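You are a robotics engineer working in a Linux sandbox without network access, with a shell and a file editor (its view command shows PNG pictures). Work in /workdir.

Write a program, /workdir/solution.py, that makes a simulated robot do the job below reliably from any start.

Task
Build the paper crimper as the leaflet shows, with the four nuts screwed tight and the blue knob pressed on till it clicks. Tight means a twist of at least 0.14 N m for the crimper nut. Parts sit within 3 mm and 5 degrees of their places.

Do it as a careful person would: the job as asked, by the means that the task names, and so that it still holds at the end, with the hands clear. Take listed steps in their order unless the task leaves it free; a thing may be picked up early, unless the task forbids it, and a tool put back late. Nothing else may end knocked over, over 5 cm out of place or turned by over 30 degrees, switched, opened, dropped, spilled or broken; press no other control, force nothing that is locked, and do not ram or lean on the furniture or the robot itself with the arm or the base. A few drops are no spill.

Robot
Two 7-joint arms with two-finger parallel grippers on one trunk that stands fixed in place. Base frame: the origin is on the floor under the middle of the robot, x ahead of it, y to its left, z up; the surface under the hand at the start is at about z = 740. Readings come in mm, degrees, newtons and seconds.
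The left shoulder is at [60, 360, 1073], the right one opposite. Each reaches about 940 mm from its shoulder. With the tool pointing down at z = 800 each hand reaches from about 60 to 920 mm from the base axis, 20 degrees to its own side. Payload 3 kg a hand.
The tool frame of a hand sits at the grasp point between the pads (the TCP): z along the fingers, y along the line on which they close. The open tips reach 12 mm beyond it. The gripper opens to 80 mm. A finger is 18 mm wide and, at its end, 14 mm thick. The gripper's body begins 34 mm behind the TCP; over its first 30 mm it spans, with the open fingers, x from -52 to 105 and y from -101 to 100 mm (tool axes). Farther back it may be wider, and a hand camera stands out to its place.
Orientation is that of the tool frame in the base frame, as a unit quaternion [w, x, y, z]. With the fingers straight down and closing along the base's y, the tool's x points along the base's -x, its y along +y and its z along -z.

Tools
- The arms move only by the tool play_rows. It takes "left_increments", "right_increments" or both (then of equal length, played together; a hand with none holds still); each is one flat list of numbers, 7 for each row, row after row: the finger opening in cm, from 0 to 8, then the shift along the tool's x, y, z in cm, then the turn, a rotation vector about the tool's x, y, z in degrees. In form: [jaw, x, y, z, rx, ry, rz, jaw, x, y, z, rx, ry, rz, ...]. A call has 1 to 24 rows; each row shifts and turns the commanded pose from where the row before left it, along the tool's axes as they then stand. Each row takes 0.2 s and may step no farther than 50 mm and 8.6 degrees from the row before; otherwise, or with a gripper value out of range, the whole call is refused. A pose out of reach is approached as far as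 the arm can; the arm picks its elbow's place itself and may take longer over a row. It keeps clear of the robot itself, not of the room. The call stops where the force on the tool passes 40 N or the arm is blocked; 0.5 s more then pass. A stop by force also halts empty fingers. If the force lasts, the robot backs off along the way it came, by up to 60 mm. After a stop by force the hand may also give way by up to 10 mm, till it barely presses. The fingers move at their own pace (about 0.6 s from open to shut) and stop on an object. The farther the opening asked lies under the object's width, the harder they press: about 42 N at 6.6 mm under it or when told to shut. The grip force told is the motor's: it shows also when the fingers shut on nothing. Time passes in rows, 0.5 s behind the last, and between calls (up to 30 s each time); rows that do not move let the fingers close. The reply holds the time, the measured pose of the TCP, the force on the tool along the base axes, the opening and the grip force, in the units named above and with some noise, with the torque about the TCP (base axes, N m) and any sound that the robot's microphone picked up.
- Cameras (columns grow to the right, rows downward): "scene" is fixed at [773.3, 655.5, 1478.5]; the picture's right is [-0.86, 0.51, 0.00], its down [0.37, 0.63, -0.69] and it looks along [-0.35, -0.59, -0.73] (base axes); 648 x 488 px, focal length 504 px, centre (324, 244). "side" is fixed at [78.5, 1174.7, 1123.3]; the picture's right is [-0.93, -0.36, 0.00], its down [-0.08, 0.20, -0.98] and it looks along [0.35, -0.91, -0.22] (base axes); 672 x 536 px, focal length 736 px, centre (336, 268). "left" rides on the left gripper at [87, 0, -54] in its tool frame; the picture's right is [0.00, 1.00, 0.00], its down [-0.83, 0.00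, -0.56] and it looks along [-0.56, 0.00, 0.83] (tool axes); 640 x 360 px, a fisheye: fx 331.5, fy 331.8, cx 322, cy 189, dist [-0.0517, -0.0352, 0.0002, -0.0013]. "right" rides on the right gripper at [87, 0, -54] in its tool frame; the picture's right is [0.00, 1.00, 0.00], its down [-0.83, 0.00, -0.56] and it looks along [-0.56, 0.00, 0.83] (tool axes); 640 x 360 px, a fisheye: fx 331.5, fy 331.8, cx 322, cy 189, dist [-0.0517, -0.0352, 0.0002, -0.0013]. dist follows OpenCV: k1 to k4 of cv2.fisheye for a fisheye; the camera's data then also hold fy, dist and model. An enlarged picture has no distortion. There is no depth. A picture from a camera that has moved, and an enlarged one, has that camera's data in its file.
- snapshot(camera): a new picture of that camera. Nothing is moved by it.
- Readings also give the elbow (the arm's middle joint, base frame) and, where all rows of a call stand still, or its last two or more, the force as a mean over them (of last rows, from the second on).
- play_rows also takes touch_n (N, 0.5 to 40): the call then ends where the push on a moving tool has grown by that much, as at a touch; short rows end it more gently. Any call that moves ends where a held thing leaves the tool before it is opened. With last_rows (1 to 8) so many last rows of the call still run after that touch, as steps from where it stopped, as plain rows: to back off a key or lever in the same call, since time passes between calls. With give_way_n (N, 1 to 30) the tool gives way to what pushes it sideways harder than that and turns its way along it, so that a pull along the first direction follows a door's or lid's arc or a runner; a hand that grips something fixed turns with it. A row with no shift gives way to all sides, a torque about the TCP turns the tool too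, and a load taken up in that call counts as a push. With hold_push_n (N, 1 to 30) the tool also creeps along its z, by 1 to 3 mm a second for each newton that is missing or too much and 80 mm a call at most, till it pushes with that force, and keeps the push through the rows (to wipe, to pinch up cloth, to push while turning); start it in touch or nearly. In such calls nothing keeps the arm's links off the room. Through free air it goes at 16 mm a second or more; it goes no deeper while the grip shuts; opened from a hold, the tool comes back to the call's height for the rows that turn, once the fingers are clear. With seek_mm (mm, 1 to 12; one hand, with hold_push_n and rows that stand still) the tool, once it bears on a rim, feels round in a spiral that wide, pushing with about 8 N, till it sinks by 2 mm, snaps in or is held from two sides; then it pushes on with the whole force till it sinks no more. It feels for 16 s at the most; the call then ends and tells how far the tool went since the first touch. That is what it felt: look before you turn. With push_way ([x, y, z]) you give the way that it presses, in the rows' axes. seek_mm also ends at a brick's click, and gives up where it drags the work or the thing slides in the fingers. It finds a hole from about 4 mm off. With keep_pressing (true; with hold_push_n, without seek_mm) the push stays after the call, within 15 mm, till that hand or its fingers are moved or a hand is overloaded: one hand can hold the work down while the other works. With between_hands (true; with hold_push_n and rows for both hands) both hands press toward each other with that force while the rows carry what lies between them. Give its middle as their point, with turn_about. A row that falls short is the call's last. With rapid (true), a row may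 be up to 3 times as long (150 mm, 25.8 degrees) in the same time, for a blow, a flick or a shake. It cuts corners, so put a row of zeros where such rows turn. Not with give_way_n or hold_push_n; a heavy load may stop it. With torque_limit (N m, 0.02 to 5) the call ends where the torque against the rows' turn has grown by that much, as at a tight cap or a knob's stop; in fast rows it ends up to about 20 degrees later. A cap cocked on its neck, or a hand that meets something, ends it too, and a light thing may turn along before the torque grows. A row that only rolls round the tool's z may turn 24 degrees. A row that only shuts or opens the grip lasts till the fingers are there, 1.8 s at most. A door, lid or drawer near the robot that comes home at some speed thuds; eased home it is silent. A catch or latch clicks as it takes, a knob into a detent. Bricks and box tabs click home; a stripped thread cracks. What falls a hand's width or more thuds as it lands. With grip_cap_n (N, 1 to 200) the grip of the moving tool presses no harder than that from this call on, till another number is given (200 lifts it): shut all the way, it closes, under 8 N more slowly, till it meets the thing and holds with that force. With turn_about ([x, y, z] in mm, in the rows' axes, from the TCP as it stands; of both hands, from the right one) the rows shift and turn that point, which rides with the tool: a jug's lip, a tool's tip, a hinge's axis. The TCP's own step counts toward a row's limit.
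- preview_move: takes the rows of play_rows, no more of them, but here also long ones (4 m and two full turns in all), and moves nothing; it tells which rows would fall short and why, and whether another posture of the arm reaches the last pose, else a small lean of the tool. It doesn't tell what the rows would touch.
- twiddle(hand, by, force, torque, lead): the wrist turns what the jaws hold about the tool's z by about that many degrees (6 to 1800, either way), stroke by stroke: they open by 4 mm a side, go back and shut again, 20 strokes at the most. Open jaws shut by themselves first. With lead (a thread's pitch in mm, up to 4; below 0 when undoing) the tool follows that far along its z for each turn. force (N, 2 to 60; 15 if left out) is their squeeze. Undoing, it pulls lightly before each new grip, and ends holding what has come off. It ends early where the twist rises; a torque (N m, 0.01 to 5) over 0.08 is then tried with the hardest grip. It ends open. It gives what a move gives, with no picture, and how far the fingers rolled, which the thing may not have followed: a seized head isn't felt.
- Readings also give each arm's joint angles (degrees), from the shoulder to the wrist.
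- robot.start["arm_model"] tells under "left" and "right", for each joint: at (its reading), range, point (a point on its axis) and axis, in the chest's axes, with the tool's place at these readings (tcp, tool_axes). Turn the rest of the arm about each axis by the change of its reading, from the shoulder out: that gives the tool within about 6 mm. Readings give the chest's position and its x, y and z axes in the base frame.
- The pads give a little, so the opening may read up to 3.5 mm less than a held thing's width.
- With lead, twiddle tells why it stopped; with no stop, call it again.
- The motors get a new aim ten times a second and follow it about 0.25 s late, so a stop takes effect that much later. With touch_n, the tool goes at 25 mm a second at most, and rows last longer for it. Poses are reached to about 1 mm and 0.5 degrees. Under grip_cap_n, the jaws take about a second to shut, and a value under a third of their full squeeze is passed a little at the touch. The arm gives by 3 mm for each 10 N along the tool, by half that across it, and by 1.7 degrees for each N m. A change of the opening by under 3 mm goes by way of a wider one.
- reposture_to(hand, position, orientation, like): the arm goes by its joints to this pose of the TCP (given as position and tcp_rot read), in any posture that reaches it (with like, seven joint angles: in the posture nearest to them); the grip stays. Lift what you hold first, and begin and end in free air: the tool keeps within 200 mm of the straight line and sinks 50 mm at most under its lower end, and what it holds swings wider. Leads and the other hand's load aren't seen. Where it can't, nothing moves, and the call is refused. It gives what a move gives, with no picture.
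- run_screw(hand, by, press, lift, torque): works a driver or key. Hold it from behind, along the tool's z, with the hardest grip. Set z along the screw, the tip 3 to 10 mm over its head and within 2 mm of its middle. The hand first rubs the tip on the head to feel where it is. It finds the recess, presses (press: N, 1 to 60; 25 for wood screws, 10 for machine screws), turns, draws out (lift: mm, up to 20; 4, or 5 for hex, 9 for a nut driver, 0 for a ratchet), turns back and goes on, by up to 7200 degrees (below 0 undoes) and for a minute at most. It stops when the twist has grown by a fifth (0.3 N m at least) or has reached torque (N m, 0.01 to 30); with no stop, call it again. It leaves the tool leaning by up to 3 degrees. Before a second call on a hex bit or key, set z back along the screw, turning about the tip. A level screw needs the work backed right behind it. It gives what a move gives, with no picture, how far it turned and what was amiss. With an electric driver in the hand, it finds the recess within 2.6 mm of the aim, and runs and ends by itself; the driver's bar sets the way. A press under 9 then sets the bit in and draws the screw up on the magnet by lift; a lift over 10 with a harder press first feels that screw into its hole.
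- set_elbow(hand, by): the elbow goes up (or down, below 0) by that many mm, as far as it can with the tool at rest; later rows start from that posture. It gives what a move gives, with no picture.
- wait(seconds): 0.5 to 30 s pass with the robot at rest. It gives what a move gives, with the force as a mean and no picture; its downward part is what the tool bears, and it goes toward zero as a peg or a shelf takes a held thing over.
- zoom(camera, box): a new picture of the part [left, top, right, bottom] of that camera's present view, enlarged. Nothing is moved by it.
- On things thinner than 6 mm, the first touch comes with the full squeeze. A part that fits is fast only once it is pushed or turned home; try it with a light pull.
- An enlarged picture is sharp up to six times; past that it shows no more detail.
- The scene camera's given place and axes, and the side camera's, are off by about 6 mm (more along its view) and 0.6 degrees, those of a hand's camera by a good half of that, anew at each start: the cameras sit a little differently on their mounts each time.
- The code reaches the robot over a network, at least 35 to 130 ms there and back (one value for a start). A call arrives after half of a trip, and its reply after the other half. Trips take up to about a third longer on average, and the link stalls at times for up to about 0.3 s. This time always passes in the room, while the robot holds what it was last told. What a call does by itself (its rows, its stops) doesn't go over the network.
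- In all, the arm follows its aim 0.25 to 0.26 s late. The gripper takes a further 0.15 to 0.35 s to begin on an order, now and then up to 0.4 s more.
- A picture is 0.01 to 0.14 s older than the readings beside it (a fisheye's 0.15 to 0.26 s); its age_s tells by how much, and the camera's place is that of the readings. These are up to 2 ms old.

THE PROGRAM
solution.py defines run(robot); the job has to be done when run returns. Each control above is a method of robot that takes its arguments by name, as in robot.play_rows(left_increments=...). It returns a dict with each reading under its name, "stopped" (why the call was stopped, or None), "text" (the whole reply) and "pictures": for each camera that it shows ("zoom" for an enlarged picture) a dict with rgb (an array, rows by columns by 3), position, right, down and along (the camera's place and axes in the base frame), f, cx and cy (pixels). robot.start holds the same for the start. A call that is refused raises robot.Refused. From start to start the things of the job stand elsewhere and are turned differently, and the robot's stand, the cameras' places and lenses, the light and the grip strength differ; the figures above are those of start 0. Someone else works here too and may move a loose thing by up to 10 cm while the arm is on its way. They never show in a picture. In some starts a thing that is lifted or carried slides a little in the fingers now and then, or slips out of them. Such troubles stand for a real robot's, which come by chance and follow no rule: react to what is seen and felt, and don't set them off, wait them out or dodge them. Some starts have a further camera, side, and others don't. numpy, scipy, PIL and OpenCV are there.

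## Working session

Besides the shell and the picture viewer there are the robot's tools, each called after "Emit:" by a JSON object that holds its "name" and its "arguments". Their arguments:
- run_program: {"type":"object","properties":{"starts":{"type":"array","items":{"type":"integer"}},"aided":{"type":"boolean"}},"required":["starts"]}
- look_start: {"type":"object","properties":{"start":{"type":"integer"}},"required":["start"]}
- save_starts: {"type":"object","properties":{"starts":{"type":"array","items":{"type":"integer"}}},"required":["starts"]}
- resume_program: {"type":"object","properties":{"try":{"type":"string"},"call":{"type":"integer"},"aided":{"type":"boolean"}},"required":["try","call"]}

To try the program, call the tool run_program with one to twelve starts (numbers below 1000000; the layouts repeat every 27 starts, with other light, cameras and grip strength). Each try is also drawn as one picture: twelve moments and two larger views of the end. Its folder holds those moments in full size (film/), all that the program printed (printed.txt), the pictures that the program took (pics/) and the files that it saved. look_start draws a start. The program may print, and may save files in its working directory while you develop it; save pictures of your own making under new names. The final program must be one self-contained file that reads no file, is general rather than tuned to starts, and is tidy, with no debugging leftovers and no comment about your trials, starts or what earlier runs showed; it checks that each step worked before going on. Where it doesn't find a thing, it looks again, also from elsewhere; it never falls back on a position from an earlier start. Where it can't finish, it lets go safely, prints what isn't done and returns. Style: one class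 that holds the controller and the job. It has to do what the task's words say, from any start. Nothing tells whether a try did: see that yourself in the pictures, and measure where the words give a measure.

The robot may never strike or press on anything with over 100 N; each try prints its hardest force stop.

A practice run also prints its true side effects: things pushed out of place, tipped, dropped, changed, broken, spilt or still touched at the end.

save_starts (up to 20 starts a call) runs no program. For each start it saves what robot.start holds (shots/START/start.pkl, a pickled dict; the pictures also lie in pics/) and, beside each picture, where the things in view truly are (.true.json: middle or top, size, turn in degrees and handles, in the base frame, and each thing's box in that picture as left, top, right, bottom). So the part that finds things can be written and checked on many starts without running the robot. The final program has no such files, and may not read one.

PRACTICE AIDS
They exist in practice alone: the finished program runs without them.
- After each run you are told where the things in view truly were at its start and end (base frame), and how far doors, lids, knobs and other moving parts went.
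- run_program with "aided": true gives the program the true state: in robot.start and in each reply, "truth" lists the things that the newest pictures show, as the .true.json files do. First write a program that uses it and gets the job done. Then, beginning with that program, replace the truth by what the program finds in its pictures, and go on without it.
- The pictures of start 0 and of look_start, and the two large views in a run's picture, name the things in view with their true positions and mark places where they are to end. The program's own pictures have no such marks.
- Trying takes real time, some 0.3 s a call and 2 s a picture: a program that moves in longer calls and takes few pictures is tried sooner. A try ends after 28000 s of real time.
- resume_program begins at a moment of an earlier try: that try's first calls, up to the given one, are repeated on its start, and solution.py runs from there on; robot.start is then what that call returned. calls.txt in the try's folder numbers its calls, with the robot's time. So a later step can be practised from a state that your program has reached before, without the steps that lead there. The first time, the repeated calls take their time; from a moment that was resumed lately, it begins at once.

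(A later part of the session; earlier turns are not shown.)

```bash
cd /workdir; ls; ls src; wc -l src/*.py; cat src/10_head.py src/20_geom.py src/30_view.py
```

```text
cal0.py
data.py
dev_collect.py
exp1.py
exp2.py
grid.py
kin0.py
lib0.py
lib1.py
log.txt
mont.py
pics
runs
shots
show_truth.py
solution.py
src
start0
t_big.py
t_cal.py
t_cal2.py
t_cal3.py
t_col.py
t_find.py
t_fit.py
t_gear.py
t_list.py
t_map.py
t_one.py
t_par.py
t_par2.py
t_res.py
t_sheet.py
t_spot.py
tab.py
truths.py
v
vis0.py
10_head.py
20_geom.py
30_view.py
35_fit.py
40_map.py
45_grasp.py
50_motion.py
60_looking.py
70_handling.py
80_job.py
   66 src/10_head.py
  169 src/20_geom.py
   44 src/30_view.py
  194 src/35_fit.py
  108 src/40_map.py
   46 src/45_grasp.py
  133 src/50_motion.py
  176 src/60_looking.py
  216 src/70_handling.py
   81 src/80_job.py
 1233 total
"""Builds the paper crimper shown on the leaflet.

The hand cameras are calibrated on the four posts. Every part is then found by its colour, measured
by fitting its edges, picked with a grasp that clears everything known, measured again in the
fingers and set in its place under a force guard. A part that lies wrongly or out of reach is first
stood upright on a free spot. Lengths are in mm and angles in degrees; a pose is a 4 x 4 matrix.
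"""
from itertools import product
from types import SimpleNamespace

import cv2
import numpy as np
from numpy.linalg import inv, norm
from scipy.optimize import least_squares
from scipy.spatial.transform import Rotation

HANDS = ("left", "right")
OTHER = {"left": "right", "right": "left"}
SIDE = {"left": 1, "right": -1}

TABLE_Z = 740.0
BOARD_THICKNESS = 9.0
PARKING = (400, 480, 1020)
FINGER_ROOM = 9.0
TOUCH = 4.0
TORQUE = 0.22

# The crimper's frame lies on the board under the middle of the base: x away from its front, y to the left.
PLATE_TOP = 14.0
POST_TOP = 98.0
TIGHT_NUT_Z = 88.5
POST_X, POST_Y = 25.0, 62.0
POSTS = [(x, y) for y in (POST_Y, -POST_Y) for x in (POST_X, -POST_X)]

# A bearing's frame has x along its length and z up; round parts have z along their axis.
LOWER, MIDDLE, CAP = "lower bearing", "middle bearing", "bearing cap"
DRIVE, TOP, NUT, KNOB = "drive roller", "top roller", "nut", "knob"
BASE, BOARD, LEAFLET = "base", "board", "leaflet"
BEARINGS, ROLLERS = (LOWER, MIDDLE, CAP), (DRIVE, TOP)
HALF = {LOWER: (35, 8, 12), MIDDLE: (35, 8, 13.5), CAP: (35, 8, 8), NUT: (11, 11, 7.5),
        KNOB: (20.5, 20.5, 15.5), DRIVE: (13, 13, 52), TOP: (13, 13, 52)}
NOTCHED_FACES = {LOWER: (1,), MIDDLE: (1, -1), CAP: (-1,)}
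ROUND_OUTLINE = {NUT: [(7, -7.5), (10.5, -2.5), (10.5, 7.5)], KNOB: [(10, -15.5), (20, -0.5), (20, 15.5)],
                 DRIVE: [(13, -52), (13, 52)], TOP: [(13, -52), (13, 52)]}
FOOTPRINT = {LOWER: (35, 9), MIDDLE: (35, 9), CAP: (35, 9), NUT: (10, 10), KNOB: (19, 19),
             DRIVE: (48, 12), TOP: (48, 12)}
# Where round parts are held: the height on the axis, how far the TCP stays behind that, and the width.
ROUND_GRIP = {NUT: (2.5, 5, 21.5), KNOB: (7.5, 2, 40), DRIVE: (0, 2, 26), TOP: (0, 2, 26)}
SHAFT_ENDS = {DRIVE: (-100, 74), TOP: (-74, 74)}

# Log red, green and blue are mixed into brightness, redness and yellowness.
FEATURE_MIX = np.float32([[1 / 3, 1, 0.5], [1 / 3, -1, 0.5], [1 / 3, 0, -1]])
FAINT_EDGE = 0.02
# How much brightness counts beside colour for the edges of a thing.
SHADING = {LOWER: 1.0, MIDDLE: 0.3, CAP: 0.3, NUT: 0.1, KNOB: 0.3, DRIVE: 0.3, TOP: 0.3, BASE: 1.0}
SEARCH_STAGES = ((1, 5), (0.6, 5), (0.4, 5), (0.25, 2), (0.15, 2))

SURVEY_STOPS = (("right", 680, -280), ("right", 360, -280), ("left", 680, 380), ("left", 360, 380),
                ("left", 360, 60), ("left", 680, 60))
SURVEY_SHIFTS = ((0, 0), (-50, 90), (40, -90))
# Distance, twist, swing and sideways shift of the poses from which a camera is calibrated.
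CALIBRATION_STOPS = ((240, 0, (0, 0, 0), 80), (240, 0, (0, 0, 0), -80), (190, 70, (0, 0, 0), 0),
                     (190, 0, (25, 0, 0), 0), (190, 0, (-25, 0, 0), 0), (190, -70, (0, 0, 0), 0),
                     (170, 0, (0, -12, 0), 0))


# ---------------------------------------------------------------- poses and boxes

def pose(rotation=None, position=(0, 0, 0)):
    matrix = np.eye(4)
    if rotation is not None:
        matrix[:3, :3] = rotation
    matrix[:3, 3] = position
    return matrix


def shift(x=0.0, y=0.0, z=0.0):
    return pose(None, (x, y, z))


def turn(x=0.0, y=0.0, z=0.0):
    """The pose that turns by this rotation vector."""
    return pose(cv2.Rodrigues(np.radians([float(x), float(y), float(z)]))[0])


def rotation_vector(matrix):
    return Rotation.from_matrix(matrix[:3, :3]).as_rotvec(degrees=True)


def apply(matrix, points):
    return np.asarray(points, float) @ matrix[:3, :3].T + matrix[:3, 3]


def unit(vector):
    return vector / np.maximum(norm(vector, axis=-1, keepdims=True), 1e-9)


def lean_of(axes):
    """The angle between directions and straight up."""
    return np.degrees(np.arccos(np.clip(axes[..., 2], -1, 1)))


def apart(first, second):
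    """The level distance between two poses."""
    return norm(first[:2, 3] - second[:2, 3])


def heading(matrix):
    return np.degrees(np.arctan2(matrix[1, 0], matrix[0, 0]))


SHOULDER = np.array([60.0, 360.0, 1073.0])
DOWN = pose(np.diag([-1.0, 1.0, -1.0]))
MOUNT = pose(np.array([[0, -0.8270, -0.5622], [1, 0, 0], [0, -0.5622, 0.8270]]), (87, 0, -54.3))


def tool_pose(position, twist=0.0, swing=(0, 0, 0)):
    """A tool that points down, is twisted about the vertical and then swung aside."""
    return shift(*position) @ turn(*swing) @ turn(z=twist) @ DOWN


def easy_twist(hand, position):
    """The twist at which the last joint of an arm is in the middle of its range."""
    away = position - SHOULDER * (1, SIDE[hand], 1)
    return np.degrees(np.arctan2(away[..., 1], away[..., 0])) - 45 * SIDE[hand]


def winding(hand, tools):
    """How far tool poses are twisted from the easy twist."""
    twist = np.degrees(np.arctan2(-tools[..., 1, 0] - tools[..., 0, 1], tools[..., 1, 1] - tools[..., 0, 0]))
    return (twist - easy_twist(hand, tools[..., :3, 3]) + 180) % 360 - 180


def tool_coordinates(hand, tool):
    """Position, twist and swing of a tool pose as one vector, with the twist as the arm has to wind it."""
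    swing = unit(np.cross([0, 0, -1], tool[:3, 2])) * lean_of(-tool[:3, 2])
    return np.r_[tool[:3, 3], easy_twist(hand, tool[:3, 3]) + winding(hand, tool), swing]


def tool_line(hand, stops, step=45.0, step_angle=8.0):
    """Tool poses in even steps from the first stop through the others."""
    coordinates, path = [tool_coordinates(hand, stop) for stop in stops], []
    for start, end in zip(coordinates, coordinates[1:]):
        change = end - start
        count = np.ceil(max(norm(change[:3]) / step, (abs(change[3]) + norm(change[4:])) / step_angle) - 1e-6)
        path += [tool_pose(c[:3], c[3], c[4:]) for c in start + np.outer(np.arange(1, count + 1) / count, change)]
    return path


def strain(hand, tools):
    """How awkward tool poses are for an arm: about 0 where they are easy, over 1 where out of reach."""
    wrist = tools[..., :3, 3] - 230 * tools[..., :3, 2] - SHOULDER * (1, SIDE[hand], 1)
    return np.maximum((abs(norm(wrist, axis=-1) - 490) / 320) ** 4, (winding(hand, tools) / 155) ** 4)


def facing(point, distance, twist=0.0, swing=(0, 0, 0), ahead=34.0):
    """The tool pose whose camera sees a point from that far, so many degrees ahead of the tool's axis."""
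    sight = MOUNT[:3, 3] + distance * np.array([-np.sin(np.radians(ahead)), 0, np.cos(np.radians(ahead))])
    return tool_pose(point, twist, swing) @ shift(*-sight)


def box(frame, low, high):
    """A box as a 4 x 4 array: its pose, with the half sizes in the last row."""
    low, high = np.array(low, float), np.array(high, float)
    result = frame @ shift(*(low + high) / 2)
    result[3, :3] = np.abs(high - low) / 2
    return result


def moved(frame, boxes):
    result = np.array(boxes).reshape(-1, 4, 4)
    result[:, :3] = frame[:3, :3] @ result[:, :3]
    result[:, :3, 3] += frame[:3, 3]
    return result


def corners(boxes):
    signs = np.array(list(product((-1, 1), repeat=3)))
    return np.array([(signs * b[3, :3]) @ b[:3, :3].T + b[:3, 3] for b in boxes])


def clearance(first, second):
    """The least gap between two sets of boxes, by separating axes; below 0 where they overlap."""
    first, second = np.asarray(first), np.asarray(second)
    if not len(first) or not len(second):
        return np.inf
    spans = [np.einsum("nij,nj->ni", np.abs(b[:, :3, :3]), b[:, 3, :3]) for b in (first, second)]
    apart = first[:, None, :3, 3] - second[None, :, :3, 3]
    rough = (np.abs(apart) - spans[0][:, None] - spans[1][None]).max(2)
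    i, j = np.nonzero(rough < 25)
    if not len(i):
        return rough.min()
    a, b = first[i, :3, :3].transpose(0, 2, 1), second[j, :3, :3].transpose(0, 2, 1)
    axes = unit(np.concatenate([a, b, np.cross(a[:, :, None], b[:, None]).reshape(-1, 9, 3)], 1))
    gaps = np.abs(axes @ apart[i, j, :, None])[..., 0]
    for frames, halves in ((a, first[i, 3, :3]), (b, second[j, 3, :3])):
        gaps -= (np.abs(axes @ frames.transpose(0, 2, 1)) * halves[:, None]).sum(2)
    gaps[norm(axes, axis=2) < 0.5] = -np.inf
    return min(gaps.max(1).min(), 25)


HAND_BODY = [box(np.eye(4), (-21, -102, -60), (21, 102, -34)),
             box(np.eye(4), (-31, -104, -125), (31, 102, -60)),
             box(np.eye(4), (-53, -17, -85), (-28, 17, -44)),
             box(MOUNT, (-13, -14, -28), (13, 14, 0)),
             box(np.eye(4), (30, -6, -100), (80, 6, -68)),
             box(np.eye(4), (-44, -92, -150), (44, 92, -108)),
             box(np.eye(4), (-46, -46, -270), (46, 46, -108))]

# The leaflet's frame lies on the table under the middle of its lower edge.
LEAFLET_SLOPE = turn(y=-65)
LEAFLET_FACE = [box(LEAFLET_SLOPE, (10, -220, -2), (300, 220, 0))]
LEAFLET_BODY = [box(LEAFLET_SLOPE, (0, -214, -20), (296, 214, 4)), box(np.eye(4), (80, -214, 0), (196, 214, 170))]


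def finger_boxes(gap):
    return [box(np.eye(4), (-width, side * gap / 2, back), (width, side * (gap / 2 + thickness), front))
            for side in (1, -1) for width, thickness, back, front in
            ((9, 15, -9, 12), (10, 20, -14, -5), (10.5, 25, -34, -14))]


def part_boxes(kind):
    half = np.array(HALF[kind], float)
    boxes = [box(np.eye(4), -half, half)]
    if kind in ROLLERS:
        boxes.append(box(np.eye(4), (-5, -5, SHAFT_ENDS[kind][0]), (5, 5, SHAFT_ENDS[kind][1])))
    return boxes


def lowest_point(kind, frame):
    """The height of the lowest point of a part in this pose."""
    up, half = frame[2, :3], HALF[kind]
    if kind in BEARINGS:
        return frame[2, 3] - np.abs(up) @ half
    return frame[2, 3] + min(z * up[2] - radius * norm(up[:2]) for radius, z in ROUND_OUTLINE[kind])


# ---------------------------------------------------------------- pictures

def to_pixels(lens, points):
    """Where points, given in the camera's axes, lie in its picture."""
    flat, depth = points[..., :2], np.maximum(points[..., 2:], 1)
    if "dist" not in lens:
        return flat / depth * lens["f"] + (lens["cx"] - 0.5, lens["cy"] - 0.5)
    angle = np.arctan2(norm(flat, axis=-1, keepdims=True), depth)
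    angle = angle * np.polyval([*lens["dist"][::-1], 1], angle ** 2)
    return unit(flat) * angle * (lens["f"], lens["fy"]) + (lens["cx"] - 0.5, lens["cy"] - 0.5)


def camera_of(picture):
    axes = np.stack([picture["right"], picture["down"], picture["along"]], 1)
    return pose(Rotation.from_matrix(axes).as_matrix(), picture["position"])


def make_view(picture, tool, mount, grain=1.0, shading=1.0):
    """A picture made ready for measuring, shrunk by its grain."""
    rgb = cv2.resize(picture["rgb"], None, fx=1 / grain, fy=1 / grain, interpolation=cv2.INTER_AREA)
    lens = {key: picture[key] / grain for key in ("f", "fy", "cx", "cy") if key in picture}
    mask = np.ones(rgb.shape[:2], np.float32)
    if "dist" in picture:
        lens["dist"] = picture["dist"]
        mask[norm(np.indices(mask.shape).T - (lens["cx"], lens["cy"]), axis=2).T > 0.9 * lens["f"]] = 0
    features = np.log(cv2.GaussianBlur(np.float32(rgb), (0, 0), 0.7) + 15) @ (FEATURE_MIX * np.float32([shading, 1, 1]))
    dy, dx = np.gradient(features, axis=(0, 1))
    field = np.dstack([(dx * dx - dy * dy).sum(2), 2 * (dx * dy).sum(2)])
    field /= (dx * dx + dy * dy).sum(2, keepdims=True) + FAINT_EDGE ** 2
    fields = {blur: cv2.GaussianBlur(field, (0, 0), blur + 0.6) * (1 + blur / 4) for blur in (0, 2, 5)}
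    return SimpleNamespace(tool=tool, camera=tool @ mount, lens=lens, features=features, fields=fields,
                           open=cv2.erode(mask, np.ones((5, 5)), borderValue=0))


def without(view, boxes):
    """The view with these boxes masked out."""
    mask = np.ones_like(view.open)
    for points in corners(boxes):
        between = points[:, None, None] + np.linspace(0, 0.5, 3)[:, None] * (points[:, None] - points[:, None, None])
        pixels = to_pixels(view.lens, apply(inv(view.camera), between.reshape(-1, 3)))
        cv2.fillConvexPoly(mask, cv2.convexHull(np.int32(np.clip(pixels, -9000, 9000))), 0)
    return SimpleNamespace(**{**vars(view), "open": view.open * cv2.erode(mask, np.ones((5, 5)))})
```

```bash
cd /workdir; cat src/35_fit.py src/40_map.py
```

```text
# ---------------------------------------------------------------- edge models
# An edge sample is a 5 x 3 array: its point, its direction, the normals of the two faces that meet
# there and, for the outline of a cylinder, the signed radius by which it stands off the axis.

X, Y, Z = np.eye(3)


def straight(start, end, *faces, radius=0.0, spacing=3.5):
    start, end = np.array(start, float), np.array(end, float)
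    count = max(2, round(norm(end - start) / spacing))
    return [(start + (end - start) * (i + 0.5) / count, unit(end - start), faces[0], faces[-1], (radius, 0, 0))
            for i in range(count)]


def ring(centre, radius, face, count, side=None, turns=1.0, first=X, lobes=0.0):
    """Samples of a circle on a face. It is seen from one more side too: from outside, unless another is given."""
    def point(angle):
        outward = np.cos(angle) * first + np.sin(angle) * np.cross(face, first)
        return centre + outward * (radius + lobes * np.cos(12 * angle)), outward

    return [(point(a)[0], unit(point(a + 0.01)[0] - point(a - 0.01)[0]), face,
             point(a)[1] if side is None else side, 0 * X) for a in 2 * np.pi * turns * (np.arange(count) + 0.5) / count]


def flanks(start, end, radius, spacing=3.5):
    return [edge for side in (1, -1) for edge in straight(start, end, 0 * X, radius=side * radius, spacing=spacing)]


def rectangle(x, y, z, spacing):
    return [edge for side in (1, -1) for edge in
            straight((side * x, -y, z), (side * x, y, z), Z, spacing=spacing)
            + straight((-x, side * y, z), (x, side * y, z), Z, spacing=spacing)]


def bearing_edges(kind):
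    (length, width, height), edges = HALF[kind], []
    for a, b in product((1, -1), repeat=2):
        edges += straight((a * length, b * width, -height), (a * length, b * width, height), a * X, b * Y)
        edges += straight((a * length, -width, b * height), (a * length, width, b * height), a * X, b * Z)
        edges += ring(np.array([a * POST_X, 0, b * height]), 3.75, b * Z, 14, side=b * Z)
        notched = b in NOTCHED_FACES[kind]
        for end in (1, -1):
            edges += straight((end * 5.3 * notched, a * width, b * height), (end * length, a * width, b * height),
                              a * Y, b * Z, spacing=5)
        if notched:
            edges += straight((a * 5.3, -width, b * height), (a * 5.3, width, b * height), b * Z, spacing=2.5)
            edges += ring(np.array([0, a * width, b * height]), 5.3, a * Y, 10, side=b * Z, turns=0.5, first=a * b * X)
    return edges


def roller_edges():
    edges = flanks(-51 * Z, 51 * Z, 13, spacing=10)
    for end in (Z, -Z):
        edges += flanks(58 * end, 73 * end, 5, spacing=1.2) + ring(52 * end, 12.5, end, 28) + ring(74.5 * end, 4.5, end, 18)
    return edges


def base_edges():
    edges = rectangle(47.6, 81.6, PLATE_TOP - 0.4, 9)
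    for x, y in POSTS:
        edges += ring(np.array([x, y, POST_TOP]), 2.05, Z, 12, side=Z)
        edges += flanks((x, y, POST_TOP - 16), (x, y, POST_TOP - 1.5), 2.93, spacing=2.5)
    return edges


def edge_model(edges, discs=()):
    """Edge samples, and the discs (radius, z) that hide what lies behind them."""
    return SimpleNamespace(edges=np.array(edges, np.float32).transpose(1, 0, 2), discs=discs)


MODELS = {kind: edge_model(bearing_edges(kind)) for kind in BEARINGS}
MODELS.update({kind: edge_model(roller_edges(), [(12, 52), (12, -52)]) for kind in ROLLERS})
MODELS[NUT] = edge_model(
    ring(7.5 * Z, 10.6, Z, 44) + ring(-2.5 * Z, 10.6, -Z, 32) + ring(-7.5 * Z, 7, -Z, 24)
    + ring(7.5 * Z, 3.3, Z, 20, side=Z) + ring(-7.5 * Z, 3.3, -Z, 20, side=-Z)
    + flanks(-2.5 * Z, 7.5 * Z, 10.85, spacing=1.5) + flanks(-7.5 * Z, -2.5 * Z, 7, spacing=1.2), [(11, -2.5)])
MODELS[KNOB] = edge_model(
    ring(15.5 * Z, 19.4, Z, 72, lobes=1.1) + ring(-0.5 * Z, 19.4, -Z, 72, lobes=1.1) + ring(-15.5 * Z, 10, -Z, 32)
    + flanks(-15.5 * Z, -0.5 * Z, 10, spacing=1.5), [(20.5, -0.5)])
MODELS[BASE] = edge_model(base_edges())
MODELS[BOARD] = edge_model(rectangle(160, 370, 0, 12))
MODELS[LEAFLET] = edge_model([edge for y in (210, -210) for edge in
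                              straight((0, y, 0), (124, y, 265), LEAFLET_SLOPE[:3, 2], spacing=6)])


# ---------------------------------------------------------------- fitting a model to pictures

def sample(image, pixels, border=cv2.BORDER_CONSTANT):
    return cv2.remap(image, np.float32(pixels), None, cv2.INTER_LINEAR, borderMode=border)


def outline(model, view, frames):
    """For each pose and edge sample: its pixel, the direction across the edge there, and whether it shows."""
    points, directions, first, second, radii = model.edges
    into = (inv(view.camera) @ frames).astype(np.float32)
    rotations, offsets = into[:, :3, :3].transpose(0, 2, 1), into[:, None, :3, 3]
    sight = -offsets @ into[:, :3, :3] - points
    points = points + radii[:, :1] * unit(np.cross(directions, sight))
    facing_us = np.maximum((first * sight).sum(2), (second * sight).sum(2)) > 0.08 * norm(offsets, axis=2)
    shows = facing_us | (radii[:, 0] != 0)
    for radius, z in model.discs:
        along = (z - points[..., 2:]) / (sight[..., 2:] + 1e-6)
        shows &= (along[..., 0] < 0.002) | (norm((points + along * sight)[..., :2], axis=2) > radius)
    pixels = to_pixels(view.lens, points @ rotations + offsets)
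    ahead = to_pixels(view.lens, (points + directions) @ rotations + offsets) - pixels
    return pixels, unit(ahead[..., ::-1] * (1, -1)), shows & (sample(view.open, pixels) > 0.9)


def agreement(field, pixels, across):
    """How well the picture's edges run the model's way at these pixels, up to about 1."""
    values = sample(field, pixels)
    return values[..., 0] * (across[..., 0] ** 2 - across[..., 1] ** 2) + 2 * values[..., 1] * across.prod(-1)


def nearest_edges(view, pixels, across, reach):
    """How far across its own direction each sample finds an edge in the picture, and how clear that is."""
    steps = np.arange(-reach - 1, reach + 1.1, 0.5)
    line = pixels[:, None] + steps[:, None] * across[:, None]
    profile = sum(sample(view.features, line + aside * across[:, None, ::-1] * (1, -1), cv2.BORDER_REPLICATE)
                  for aside in (-1.3, 0, 1.3)) / 3
    slope = norm(profile[:, 2:] - profile[:, :-2], axis=2)
    before, here, after = slope[:, :-2], slope[:, 1:-1], slope[:, 2:]
    distance = steps[2:-2] + np.clip(0.25 * (before - after) / np.minimum(before - 2 * here + after, -1e-6), -0.5, 0.5)
    merit = np.where((here >= before) & (here > after), np.sqrt(here) * np.exp(-(distance / reach) ** 2), 0)
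    best = np.arange(len(pixels)), merit.argmax(1)
    return distance[best], (merit[best] > 0) * here[best] ** 2 / (here[best] ** 2 + FAINT_EDGE ** 2)


def fit(kind, views, guess, spread, axes=np.eye(4), search=True):
    """The pose near a guess at which a model meets the edges in the pictures.

    The spread tells how far the guess may be off: three shifts and three turns, in the given axes.
    The score is the share of the model's edges that were met; the evidence compares one model with another.
    """
    model, spread, random = MODELS[kind], np.array(spread, float), np.random.default_rng(0)
    pivot = pose(axes[:3, :3], guess[:3, 3])

    def frames(changes):
        steps = np.tile(np.eye(4), (len(changes), 1, 1))
        steps[:, :3, :3] = Rotation.from_rotvec(changes[:, 3:] * spread[3:], degrees=True).as_matrix()
        steps[:, :3, 3] = changes[:, :3] * spread[:3]
        return pivot @ steps @ inv(pivot) @ guess

    def rate(changes, blur):
        total = count = 0
        for view in views:
            pixels, across, shows = outline(sparse, view, frames(changes))
            total = total + (agreement(view.fields[blur], pixels, across) * shows).sum(1)
            count = count + shows.sum(1)
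        return total / (count + 5) - 0.002 * (changes ** 2).sum(1)

    best, sparse = np.zeros((1, 6)), SimpleNamespace(edges=model.edges[:, ::2], discs=model.discs)
    for scatter, blur in SEARCH_STAGES if search else ():
        changes = np.r_[best, best[random.integers(len(best), size=200)] + scatter * random.normal(size=(200, 6))]
        best = changes[np.argsort(-rate(changes, blur))[:10]]
    change = best[0]
    for reach in (5, 4, 3, 2.5, 2, 2):
        slopes, misses, weights = [], [], []
        for view in views:
            pixels, across, shows = outline(model, view, frames(change + np.r_[[np.zeros(6)], 0.01 * np.eye(6)]))
            if shows[0].any():
                pixels, across = pixels[:, shows[0]], across[0, shows[0]]
                miss, clear = nearest_edges(view, pixels[0], across, reach)
                slopes += list(((pixels[1:] - pixels[0]) * across).sum(2).T / 0.01)
                misses += list(miss)
                weights += list(clear * (agreement(view.fields[0], pixels[:1] + miss[:, None] * across, across)[0] > 0)
                                / (1 + (2 * miss / reach) ** 2) ** 2)
        if len(misses) < 10:
            return SimpleNamespace(frame=guess, score=0.0, evidence=-np.inf)
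        weighted = np.array(slopes).T * weights / 4
        change = change + np.linalg.solve(weighted @ slopes + np.eye(6), weighted @ misses - change)
    return SimpleNamespace(frame=frames(change[None])[0], score=np.mean(weights),
                           evidence=np.sum(weights) - 0.3 * len(weights))


def calibrated(fits, base):
    """The camera mount and the base pose that best explain fits of the base from several tool poses."""
    marks = np.array([(x * grow, y * grow, z) for x, y in POSTS for grow, z in ((1, POST_TOP), (1.4, PLATE_TOP))])
    sights = [unit(apply(inv(found.view.camera) @ found.frame, marks)) for found in fits]

    def unpack(values):
        return MOUNT @ shift(*values[:3]) @ turn(*values[3:6]), base @ shift(*values[6:9]) @ turn(z=values[9])

    def misses(values):
        mount, frame = unpack(values)
        expected = [unit(apply(inv(found.view.tool @ mount) @ frame, marks)) for found in fits]
        return np.r_[1000 * np.ravel(np.subtract(expected, sights)), values / (4, 4, 6, 0.6, 0.6, 0.6, 20, 20, 10, 5)]

    solution = least_squares(misses, np.zeros(10), loss="soft_l1")
    if np.median(abs(solution.fun)) > 2:
        raise RuntimeError("the pictures of the base do not agree")
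    return unpack(solution.x)


# ---------------------------------------------------------------- spotting parts on the table

MAP_CELL = 2.0
MAP = np.stack(np.meshgrid(np.arange(150, 950, MAP_CELL), np.arange(-700, 660, MAP_CELL), TABLE_Z + 22,
                           indexing="ij"), -1)[:, :, 0].astype(np.float32)


def map_cell(frame):
    return tuple(np.int32(np.clip((frame[:2, 3] - MAP[0, 0, :2]) / MAP_CELL, 0, np.subtract(MAP.shape[:2], 1))))


def from_above(view):
    """A picture's features laid on the map, and how steeply it sees each cell (0 where it does not)."""
    pixels = to_pixels(view.lens, apply(inv(view.camera), MAP))
    steepness = unit(view.camera[:3, 3] - MAP)[..., 2]
    return sample(view.features, pixels, cv2.BORDER_REPLICATE), steepness * (sample(view.open, pixels) > 0.9)


def greenest_place(views):
    """The middle of the largest deep teal patch, which is the crimper's plate."""
    total, weight = 0, 1e-6
    for view in views:
        features, steepness = from_above(view)
        total, weight = total + features[..., 1:].sum(2) * steepness ** 8, weight + steepness ** 8
    tint = cv2.GaussianBlur(np.maximum(total / weight, -0.6), (0, 0), 28 / MAP_CELL)
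    return MAP[np.unravel_index(tint.argmin(), tint.shape)]


def colour_masks(features, wood):
    """How much each cell looks like each kind of part, from 0 to 1, judged against the board's colour."""
    light, red, yellow = np.moveaxis(features - wood, 2, 0)
    grey = (abs(red + 0.17) < 0.1) & (abs(yellow + 0.37) < 0.17)
    around = cv2.dilate(cv2.medianBlur(light, 5), np.ones((21, 21)))
    black = grey * np.clip((np.minimum(around, 0.15) - light - 0.15) / 0.35, 0, 1)
    steel = grey * np.clip(cv2.blur(abs(light - cv2.blur(light, (3, 3))) * grey, (5, 5)) / 0.025, 0, 1) * (1 - black)
    gold = ((yellow - 2 * red > 0.2) & (yellow > -0.15)) | ((light > 0.45) & (yellow > -0.3))
    return {LOWER: black, MIDDLE: gold, CAP: (red > 0.25) & (yellow < 0.4), NUT: gold, KNOB: yellow < -0.68,
            DRIVE: steel, TOP: steel}


def stencil(kind, angle):
    """A filter that is 1 on a lone patch of this part's size and falls with like colour around it."""
    reach = np.arange(-64, 65, 2 * MAP_CELL)
    x, y = np.moveaxis(abs(np.stack(np.meshgrid(reach, reach, indexing="ij"), -1) @ turn(z=angle)[:2, :2]), 2, 0)
    length, width = FOOTPRINT[kind]
    outside = np.maximum(x - length, y - width) if length > width else np.hypot(x, y) - length
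    inner, outer = outside < -1, (outside > 9) & (outside < 16)
    return np.float32(inner / inner.sum() - (1.5 if length > width else 3) * outer / outer.sum())


STENCILS = {kind: [(angle, stencil(kind, angle)) for angle in range(0, 180, 12 if length > width else 180)]
            for kind, (length, width) in FOOTPRINT.items()}


def spot(kind, mask):
    """Places where a colour mask shows a patch like this part: a level pose along it, and a score up to 1."""
    mask = cv2.resize(np.float32(mask), None, fx=0.5, fy=0.5, interpolation=cv2.INTER_AREA)
    scores = np.array([cv2.filter2D(mask, -1, stencil, borderType=cv2.BORDER_CONSTANT) for _, stencil in STENCILS[kind]])
    best, found = scores.max(0), []
    while best.max() > 0.25:
        i, j = np.unravel_index(best.argmax(), best.shape)
        frame = shift(*MAP[2 * i, 2 * j] + (1, 1, 0)) @ turn(z=STENCILS[kind][scores[:, i, j].argmax()][0])
        found.append(SimpleNamespace(kind=kind, frame=frame, score=float(best[i, j])))
        cv2.circle(best, (int(j), int(i)), 6, 0, -1)
    return found


def lying_guesses(kind):
    """The ways in which a part may lie along a patch, the usual one first, each with its spread of turns."""
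    if kind in BEARINGS:
        return [(turn(x=roll), (7, 7, 9)) for roll in ((0, 90) if kind == MIDDLE else (0, 90, 180, 270))]
    if kind in ROLLERS:
        return [(turn(y=90), (0.1, 2, 6))]
    flat = [(turn(x=roll) @ turn(z=phase), (3, 3, 10)) for roll in (0, 180) for phase in (0, 15)]
    return flat + [(turn(z=angle) @ turn(x=75), (15, 15, 20)) for angle in range(0, 360, 45)]


def gear_tint(views, frame):
    """How the colour of a roller's +z end differs from that of its ribs."""
    across = unit(np.cross(frame[:3, 2], Z))
    arc = [12 * (Z * np.cos(angle) + across * np.sin(angle)) for angle in np.linspace(-0.6, 0.6, 15)]
    points = apply(frame, np.outer([44, 46, 48, 50, 30, 32, 34, 36], Z))[:, None] + arc
    bands = np.mean([sample(view.features, to_pixels(view.lens, apply(inv(view.camera), points))) for view in views], 0)
    return bands[:4].mean((0, 1)) - bands[4:].mean((0, 1))


def lying_pose(kind, views, patch, ground):
    """The pose of the part that lies at a patch, or None if the pictures show no such part."""
    fits, sight = [], unit(patch[:3, 3] - views[-1].camera[:3, 3])
    for lying, turns in lying_guesses(kind):
        guess = patch @ lying
        rise = ground + 4 * (kind in ROLLERS) - lowest_point(kind, guess)
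        guess = shift(*sight[:2] / sight[2] * (rise + 4), rise) @ guess
        fits.append(fit(kind, views, guess, (5, 5, 3.5, *turns), patch))
    fits[0].evidence += 8
    best = max(fits, key=lambda found: found.evidence)
    if best.score < 0.3:
        return None
    frame = best.frame
    if kind in ROLLERS:
        frame = max(frame, frame @ turn(x=180), key=lambda either: norm(gear_tint(views, either)))
        if (gear_tint(views, frame)[2] < -0.25) != (kind == DRIVE):
            return None
    if kind in (NUT, *ROLLERS):
        frame = frame @ turn(z=np.degrees(np.arctan2(frame[2, 1], frame[2, 0])))
    return frame
```

```bash
cd /workdir; cat src/45_grasp.py src/50_motion.py src/60_looking.py
```

```text
# ---------------------------------------------------------------- grasps and seats

def grasps(kind):
    """The tool poses that hold a part, in its frame; each with the width between the pads and a cost."""
    half, found = np.array(HALF[kind]), []
    if kind in BEARINGS:
        closings = [(turn(), 0.0), (turn(z=90), 0.4), (turn(x=90), 0.4)]
    else:
        closings = [(turn(z=angle), 0.0) for angle in range(15, 195, 30 if kind == KNOB else 15)]
    for (closing, cost), angle, flip in product(closings, range(0, 360, 15), (0, 180)):
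        tool = closing @ turn(y=angle) @ DOWN @ turn(z=flip)
        if kind in BEARINGS:
            height, back = 0, 1 + np.min(half / (abs(tool[:3, 2]) + 1e-9))
            width = 2 * abs(tool[:3, 1]) @ half
        else:
            height, back, width = ROUND_GRIP[kind]
        found.append((shift(z=height) @ tool @ shift(z=-back), width, cost))
    return found


def likenesses(kind):
    """The turns after which a part looks the same."""
    if kind not in BEARINGS:
        return [turn(z=angle) for angle in range(0, 360, 30)]
    return [turn(), turn(z=180)] + [turn(x=180), turn(y=180)] * (kind == MIDDLE)


def make_seats():
    """The places of the parts in the crimper's frame, step by step as on the leaflet.

    Each has the way in, how far the part is engaged along that way, and how far it may slide by itself.
    """
    def seat(kind, frame, way=-Z):
        engaged = 15 if kind == KNOB else POST_TOP - lowest_point(kind, frame)
        return SimpleNamespace(kind=kind, frame=frame, way=way, engaged=engaged,
                               slide=engaged / 2 * (kind in BEARINGS), filled=False, done=False)

    def pair(kind, height):
        return [seat(kind, shift(0, y, height)) for y in (POST_Y, -POST_Y)]

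    return [pair(LOWER, 26), [seat(DRIVE, shift(z=38) @ turn(x=-90))],
            pair(MIDDLE, 51.5), [seat(TOP, shift(z=65) @ turn(x=-90))],
            pair(CAP, 73), [seat(NUT, shift(x, y, 95)) for x, y in POSTS],
            [seat(KNOB, shift(0, -100.5, 38) @ turn(x=90), Y)]]


class CrimperBuilder:
    """The robot's controls, what is known of the table, and the job. A setback raises RuntimeError."""

    def __init__(self, robot):
        self.robot, self.state = robot, robot.start
        self.opening = {hand: 80.0 for hand in HANDS}
        self.mount = {hand: MOUNT for hand in HANDS}
        self.level = {}
        self.base = self.board = self.leaflet = self.held = None
        self.sightings, self.dead_ends, self.snags = [], [], []
        self.surveys, self.clicked = 0, False
        self.steps = make_seats()
        self.seats = [seat for step in self.steps for seat in step]

    # ------------------------------------------------------------ what stands where

    def crimper(self):
        things = [box(self.base, (x - 3, y - 3, 0), (x + 3, y + 3, POST_TOP)) for x, y in POSTS]
        for seat in self.seats:
            if seat.filled:
                things += list(moved(self.base @ seat.frame, part_boxes(seat.kind)))
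        return things

    def fixed_things(self):
        if self.base is None:
            return []
        ground = [box(self.board, (-163, -373, -20), (163, 373, 0)),
                  box(self.board, (-900, -900, -30), (900, 900, -BOARD_THICKNESS)),
                  box(self.base, (-48, -82, 0), (48, 82, PLATE_TOP))]
        return ground + self.crimper() + list(moved(self.leaflet, LEAFLET_BODY))

    def loose_things(self, but=()):
        """Rough boxes round the parts that were sighted, except for those at the given boxes."""
        things = [box(sighting.frame, (*np.negative(FOOTPRINT[sighting.kind]), -22), (*FOOTPRINT[sighting.kind], 12))
                  for sighting in self.sightings
                  if sighting.score > 0.7 and clearance([box(sighting.frame, (0, 0, -20), (0, 0, 10))], but) > 13]
        return things + self.snags

    def off_board(self, points):
        """How far points lie outside the board; below 0 where they are on it."""
        return (abs(apply(inv(self.board), points)[..., :2]) - (160, 370)).max(-1)

    # ------------------------------------------------------------ moving

    def tool(self, hand):
        rotation = Rotation.from_quat(np.roll(self.state[hand + "_tcp_rot"], -1)).as_matrix()
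        return pose(rotation, self.state[hand + "_position"])

    def gap(self, hand):
        return self.state[hand + "_finger_gap"]

    def load(self, hand):
        """The boxes of what a hand holds, in its own frame."""
        if self.held is None or self.held.hand != hand:
            return []
        return list(moved(self.held.part, part_boxes(self.held.kind)))

    def rows(self, hand, path):
        steps = [inv(last) @ tool for last, tool in zip([self.tool(hand)] + path, path)]
        return [[self.opening[hand] / 10, *step[:3, 3] / 10, *rotation_vector(step)] for step in steps]

    def play(self, hand, path, rest=0, **options):
        """Moves a hand along a path and rests for some rows; tells whether it got through."""
        rows = self.rows(hand, path) + rest * [[self.opening[hand] / 10] + 6 * [0.0]]
        for first in range(0, len(rows), 24):
            increments = {hand + "_increments": np.ravel(rows[first:first + 24]).tolist()}
            self.state = self.robot.play_rows(**increments, **options)
            sounds = self.state["text"].partition("heard")[2]
            self.clicked |= "snap" in sounds or "click" in sounds
            if self.state["stopped"]:
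                return False
        return True

    def move(self, hand, goal, step=45.0, **options):
        return self.play(hand, tool_line(hand, [self.tool(hand), goal], step), **options)

    def feel(self, hand, goal, force=TOUCH):
        """Moves slowly toward a pose until the hand touches something; tells whether it got there."""
        return self.move(hand, goal, step=4, touch_n=force)

    def shifted(self, hand, offset):
        return shift(*offset) @ self.tool(hand)

    def set_fingers(self, hand, opening):
        self.opening[hand] = min(opening, 80)
        self.play(hand, [], rest=3)

    def steady(self, hand):
        """Waits till a hand has come to rest."""
        for _ in range(4):
            before = self.tool(hand)
            self.play(hand, [], rest=1)
            if norm(self.tool(hand)[:3, 3] - before[:3, 3]) < 0.4:
                return

    def reaches(self, hand, stops):
        if strain(hand, np.array(stops)).max() > 1:
            return False
        path = tool_line(hand, [self.tool(hand)] + stops, 400, 60)
        reply = self.robot.preview_move(**{hand + "_increments": np.ravel(self.rows(hand, path)).tolist()})
        return "fall short" not in reply["text"]

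    def route(self, hand, goal):
        """A path that rises, crosses over the loose parts and clear of all else, and sinks to a pose."""
        start = self.tool(hand)
        shape = HAND_BODY + finger_boxes(max(self.opening[hand], self.gap(hand))) + self.load(hand)
        things = self.fixed_things() + [box(np.eye(4), (0, -900, 0), (1200, 900, TABLE_Z + 42))]
        for height, detour in ((0, 0), (840, 0), (870, 0), (900, 0), (940, 0), (900, 100), (940, 180),
                               (1000, 100), (1050, 0)):
            crossing = [shift(z=max(0, height - end[2, 3])) @ end for end in (start, goal)]
            if detour:
                middle = np.mean([tool_coordinates(hand, stop) for stop in crossing], 0)
                crossing.insert(1, tool_pose(middle[:3] - (detour, 0, 0), middle[3], middle[4:]))
            if all(clearance(moved(tool, shape), things) > 18 for tool in crossing + tool_line(hand, crossing, 20)):
                return tool_line(hand, [start] + crossing + [goal])
        raise RuntimeError(f"there is no clear way for the {hand} hand")

    def go(self, hand, goal):
        if not self.play(hand, self.route(hand, goal)):
            raise RuntimeError(f"the {hand} hand was stopped on its way: {self.state['stopped']}")

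    def park(self, hand):
        parking = tool_pose(np.multiply(PARKING, (1, SIDE[hand], 1)))
        if norm(parking[:3, 3] - self.tool(hand)[:3, 3]) > 30:
            self.go(hand, parking)

    def travel(self, hand, goal):
        """Takes a hand to a pose and brings it to rest there, with the other hand out of the way."""
        self.park(OTHER[hand])
        self.go(hand, goal)
        self.steady(hand)

    # ------------------------------------------------------------ looking

    def picture(self, hand, points=None):
        """A picture from a hand's camera, enlarged to the region that holds these points."""
        if points is not None:
            lens = self.robot.start["pictures"][hand]
            pixels = to_pixels(lens, apply(inv(self.tool(hand) @ self.mount[hand]), points))
            size, side = np.array(lens["rgb"].shape[1::-1]), max(np.ptp(pixels, axis=0).max(), 60)
            if side <= size.min():
                corner = np.clip((pixels.min(0) + pixels.max(0) - side) / 2, 0, size - side)
                return self.robot.zoom(camera=hand, box=[int(v) for v in (*corner, *corner + side)])["pictures"]["zoom"]
        return self.robot.snapshot(camera=hand)["pictures"][hand]

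    def view_of(self, hand, picture, grain=1.0, shading=1.0):
        tool = pose((camera_of(picture) @ inv(MOUNT))[:3, :3], self.tool(hand)[:3, 3])
        view = make_view(picture, tool, self.mount[hand], grain, shading)
        return without(view, moved(tool, finger_boxes(self.gap(hand))))

    def close_views(self, hand, kind, points):
        """A coarse and a fine view of a thing that lies among these points."""
        picture = self.picture(hand, points)
        detail = picture["f"] / norm(np.mean(points, 0) - picture["position"])
        return [self.view_of(hand, picture, max(1, detail / wanted), SHADING[kind])
                for wanted in (2.3 if kind == NUT else 1.5, 4)]

    def measure(self, hand, kind, guess, spread, axes=np.eye(4), hidden=()):
        """Fits a thing near a guess from where the hand stands, first coarsely and then finely."""
        margin = (2 * max(spread[:3]) + 3) * np.r_[np.eye(3), -np.eye(3)]
        points = (apply(guess, MODELS[kind].edges[0])[:, None] + margin).reshape(-1, 3)
        coarse, fine = (without(view, hidden) for view in self.close_views(hand, kind, points))
        found = fit(kind, [coarse], guess, spread, axes)
        found.frame, found.view = fit(kind, [fine], found.frame, spread, axes, search=False).frame, fine
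        return found

    def measure_base(self, hand):
        """Measures where the base stands now, for it slides easily."""
        guess = shift(*self.base[:2, 3], self.level[hand]) @ turn(z=heading(self.base))
        for spread in (2, 8, 20):
            found = self.measure(hand, BASE, guess, (spread, spread, 0.2, 0.05, 0.05, spread / 2),
                                 hidden=moved(self.tool(hand), self.load(hand)))
            if found.score > 0.4:
                self.base = shift(*found.frame[:2, 3], self.level[hand]) @ turn(z=heading(found.frame))
                return
        raise RuntimeError("the base is not where it was")

    def measure_held(self):
        """Measures how the part sits in the fingers."""
        held, tool = self.held, self.tool(self.held.hand)
        self.check_grip()
        for spread in (1, 4):
            found = self.measure(held.hand, held.kind, tool @ held.part,
                                 (2 * spread, 0.3, spread, 0.4, 2.5 * spread, 0.4), tool)
            if found.score > 0.4:
                held.part = inv(found.view.tool) @ found.frame
                return
        raise RuntimeError(f"the {held.kind} has turned in the fingers")

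    def height_in(self, hand, seat):
        """How far a part is seen short of its seat; raises if it is not seen there."""
        frame, spread = self.base @ seat.frame, 0.7 + 3 * abs(seat.way)
        found = self.measure(hand, seat.kind, frame, (*spread, 1, 10 if seat.kind == KNOB else 1, 1), self.base)
        if found.score < 0.25:
            raise RuntimeError(f"the {seat.kind} is not seen in its place")
        return (seat.frame - inv(self.base) @ found.frame)[:3, 3] @ seat.way

    def calibrate(self, hand):
        """Finds out how a camera sits on its hand by looking at the base from all round."""
        middle, fits = apply(self.base, (0, 0, POST_TOP)), []
        ahead = easy_twist(hand, middle) + 45 * SIDE[hand]
        self.park(OTHER[hand])
        for distance, twist, swing, aside in CALIBRATION_STOPS:
            stop = facing(middle, distance, ahead + twist, apply(turn(z=ahead), swing), 27) @ shift(y=aside)
            if self.reaches(hand, [stop]):
                self.travel(hand, stop)
                fits.append(self.measure(hand, BASE, self.base, (6, 6, 5, 0.5, 0.5, 2)))
        fits = [found for found in fits if found.score > 0.5]
        if len(fits) < 4:
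            raise RuntimeError(f"the {hand} camera has too few good views of the base")
        self.mount[hand], self.base = calibrated(fits, self.base)
        self.level[hand] = self.base[2, 3]
        self.board[2, 3], self.leaflet[2, 3] = self.level[hand], self.level[hand] - BOARD_THICKNESS

    # ------------------------------------------------------------ finding

    def survey(self):
        """Looks over the whole table, each time from other places, and notes where everything is."""
        dx, dy = SURVEY_SHIFTS[self.surveys % len(SURVEY_SHIFTS)]
        self.surveys, views = self.surveys + 1, []
        for hand, x, y in SURVEY_STOPS:
            self.opening[hand] = 80
            distance, swing = (440, 0) if x > 500 else (400, 25)
            self.travel(hand, facing((x + dx, y + dy, TABLE_Z + 10), distance, swing=(0, swing, 0)))
            views.append(self.view_of(hand, self.picture(hand)))
        level = np.mean(list(self.level.values()) or TABLE_Z + BOARD_THICKNESS)
        guesses = [shift(*greenest_place(views)[:2], level) @ turn(z=angle) @ shift(y=aside)
                   for angle, aside in ((0, 0), (0, 25), (0, -25), (15, 0), (-15, 0))]
        guesses += [] if self.base is None else [self.base]
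        found = max((fit(BASE, views, guess, (10, 10, 0.5, 0.05, 0.05, 5)) for guess in guesses),
                    key=lambda option: option.score)
        if found.score < 0.3:
            raise RuntimeError("the base was not found")
        self.base = shift(*found.frame[:2, 3], level) @ turn(z=heading(found.frame))
        self.board = fit(BOARD, views, self.base, (12, 12, 0.1, 0.01, 0.01, 2)).frame
        self.leaflet = fit(LEAFLET, views, self.board @ shift(165, 0, -BOARD_THICKNESS), (1, 40, 0.1, 0.01, 0.3, 1.5)).frame
        self.sightings = []
        for view in views:
            self.note(view)

    def note(self, view):
        """Spots parts in a view. They replace earlier sightings where it sees well, and are returned."""
        features, steepness = from_above(without(view, self.crimper() + list(moved(self.leaflet, LEAFLET_FACE))))
        wood = (self.off_board(MAP) < -10) & (abs(apply(inv(self.board), MAP)[..., 1]) > 125) & (steepness > 0.5)
        if wood.sum() < 300:
            return []
        masks = colour_masks(features, np.median(features[wood], 0))
        fresh = [sighting for kind in {seat.kind for seat in self.seats if not seat.filled}
                 for sighting in spot(kind, masks[kind] * (steepness > 0.6))]
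        well_seen = cv2.erode(np.float32(steepness), np.ones((35, 35))) > 0.8
        self.sightings = fresh + [old for old in self.sightings if not well_seen[map_cell(old.frame)]]
        return fresh

    def misses_at(self, sighting):
        return sum(kind == sighting.kind and apart(frame, sighting.frame) < 25 for kind, frame in self.dead_ends)

    def promise(self, sighting):
        far_off = max(0, self.off_board(sighting.frame[:3, 3]) - 40)
        return sighting.score - far_off / 200 - 0.3 * self.misses_at(sighting)

    def viewpoints(self, point, span, skip):
        """A hand and two poses side by side from which it sees a place; the best ones may be skipped."""
        options, things, crimper = [], self.fixed_things(), self.crimper()
        for hand, twist, (ahead, swing) in product(HANDS, (0, 45, -45, 90, -90), ((26, 0), (38, 0), (38, 20))):
            tool = facing(point, 205 + span / 2, twist, turn(z=twist)[:3, 1] * swing, ahead)
            pair = sorted((tool @ shift(y=side * 45) for side in (1, -1)), key=lambda stop: apart(stop, self.tool(hand)))
            sight = [box(shift(*place), (-12, -12, -6), (12, 12, 6))
                     for stop in pair for place in np.linspace(point, (stop @ MOUNT)[:3, 3], 12)[1:]]
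            cost = (strain(hand, np.array(pair)).max() + abs(point[1] - SHOULDER[1] * SIDE[hand]) / 500
                    + abs(twist) / 200 + (ahead + swing) / 100 + (clearance(sight, crimper) < 0))
            options.append((cost, hand, pair))
        for _, hand, pair in sorted(options, key=lambda option: option[0])[2 * skip:]:
            if all(clearance(moved(stop, HAND_BODY), things) > 20 for stop in pair) and self.reaches(hand, pair):
                return hand, pair
        return None, []

    def inspect(self, sighting):
        """The pose of the part at a sighting, from two close looks, or None if there is none."""
        kind, patch, seen, views = sighting.kind, sighting.frame, False, []
        span = max(HALF[kind]) + 18 + 20 * (kind in ROLLERS)
        hand, stops = self.viewpoints(patch[:3, 3], span, self.misses_at(sighting))
        for stop in stops:
            self.opening[hand] = 80
            self.travel(hand, stop)
            near = [fresh for fresh in self.note(self.view_of(hand, self.picture(hand)))
                    if fresh.kind == kind and apart(fresh.frame, sighting.frame) < 30]
            if near:
                patch, seen = max(near, key=lambda fresh: fresh.score).frame, True
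            views.append(self.close_views(hand, kind, apply(patch, span * np.r_[np.eye(3), -np.eye(3)]))[0])
        if not seen:
            return None
        sunk = np.clip(self.off_board(patch[:3, 3]) / 30 + 0.5, 0, 1)
        return lying_pose(kind, views, patch, self.board[2, 3] - sunk * BOARD_THICKNESS)

    def find(self, kind):
        """The pose of a loose part of this kind."""
        for least in (0.55, 0.4, 0.25):
            for _ in range(5):
                best = max((one for one in self.sightings if one.kind == kind), key=self.promise, default=None)
                if best is None or self.promise(best) < least:
                    break
                frame = self.inspect(best)
                if frame is not None:
                    return frame
                self.dead_ends.append((kind, best.frame))
            self.survey()
        raise RuntimeError(f"no {kind} was found")
```

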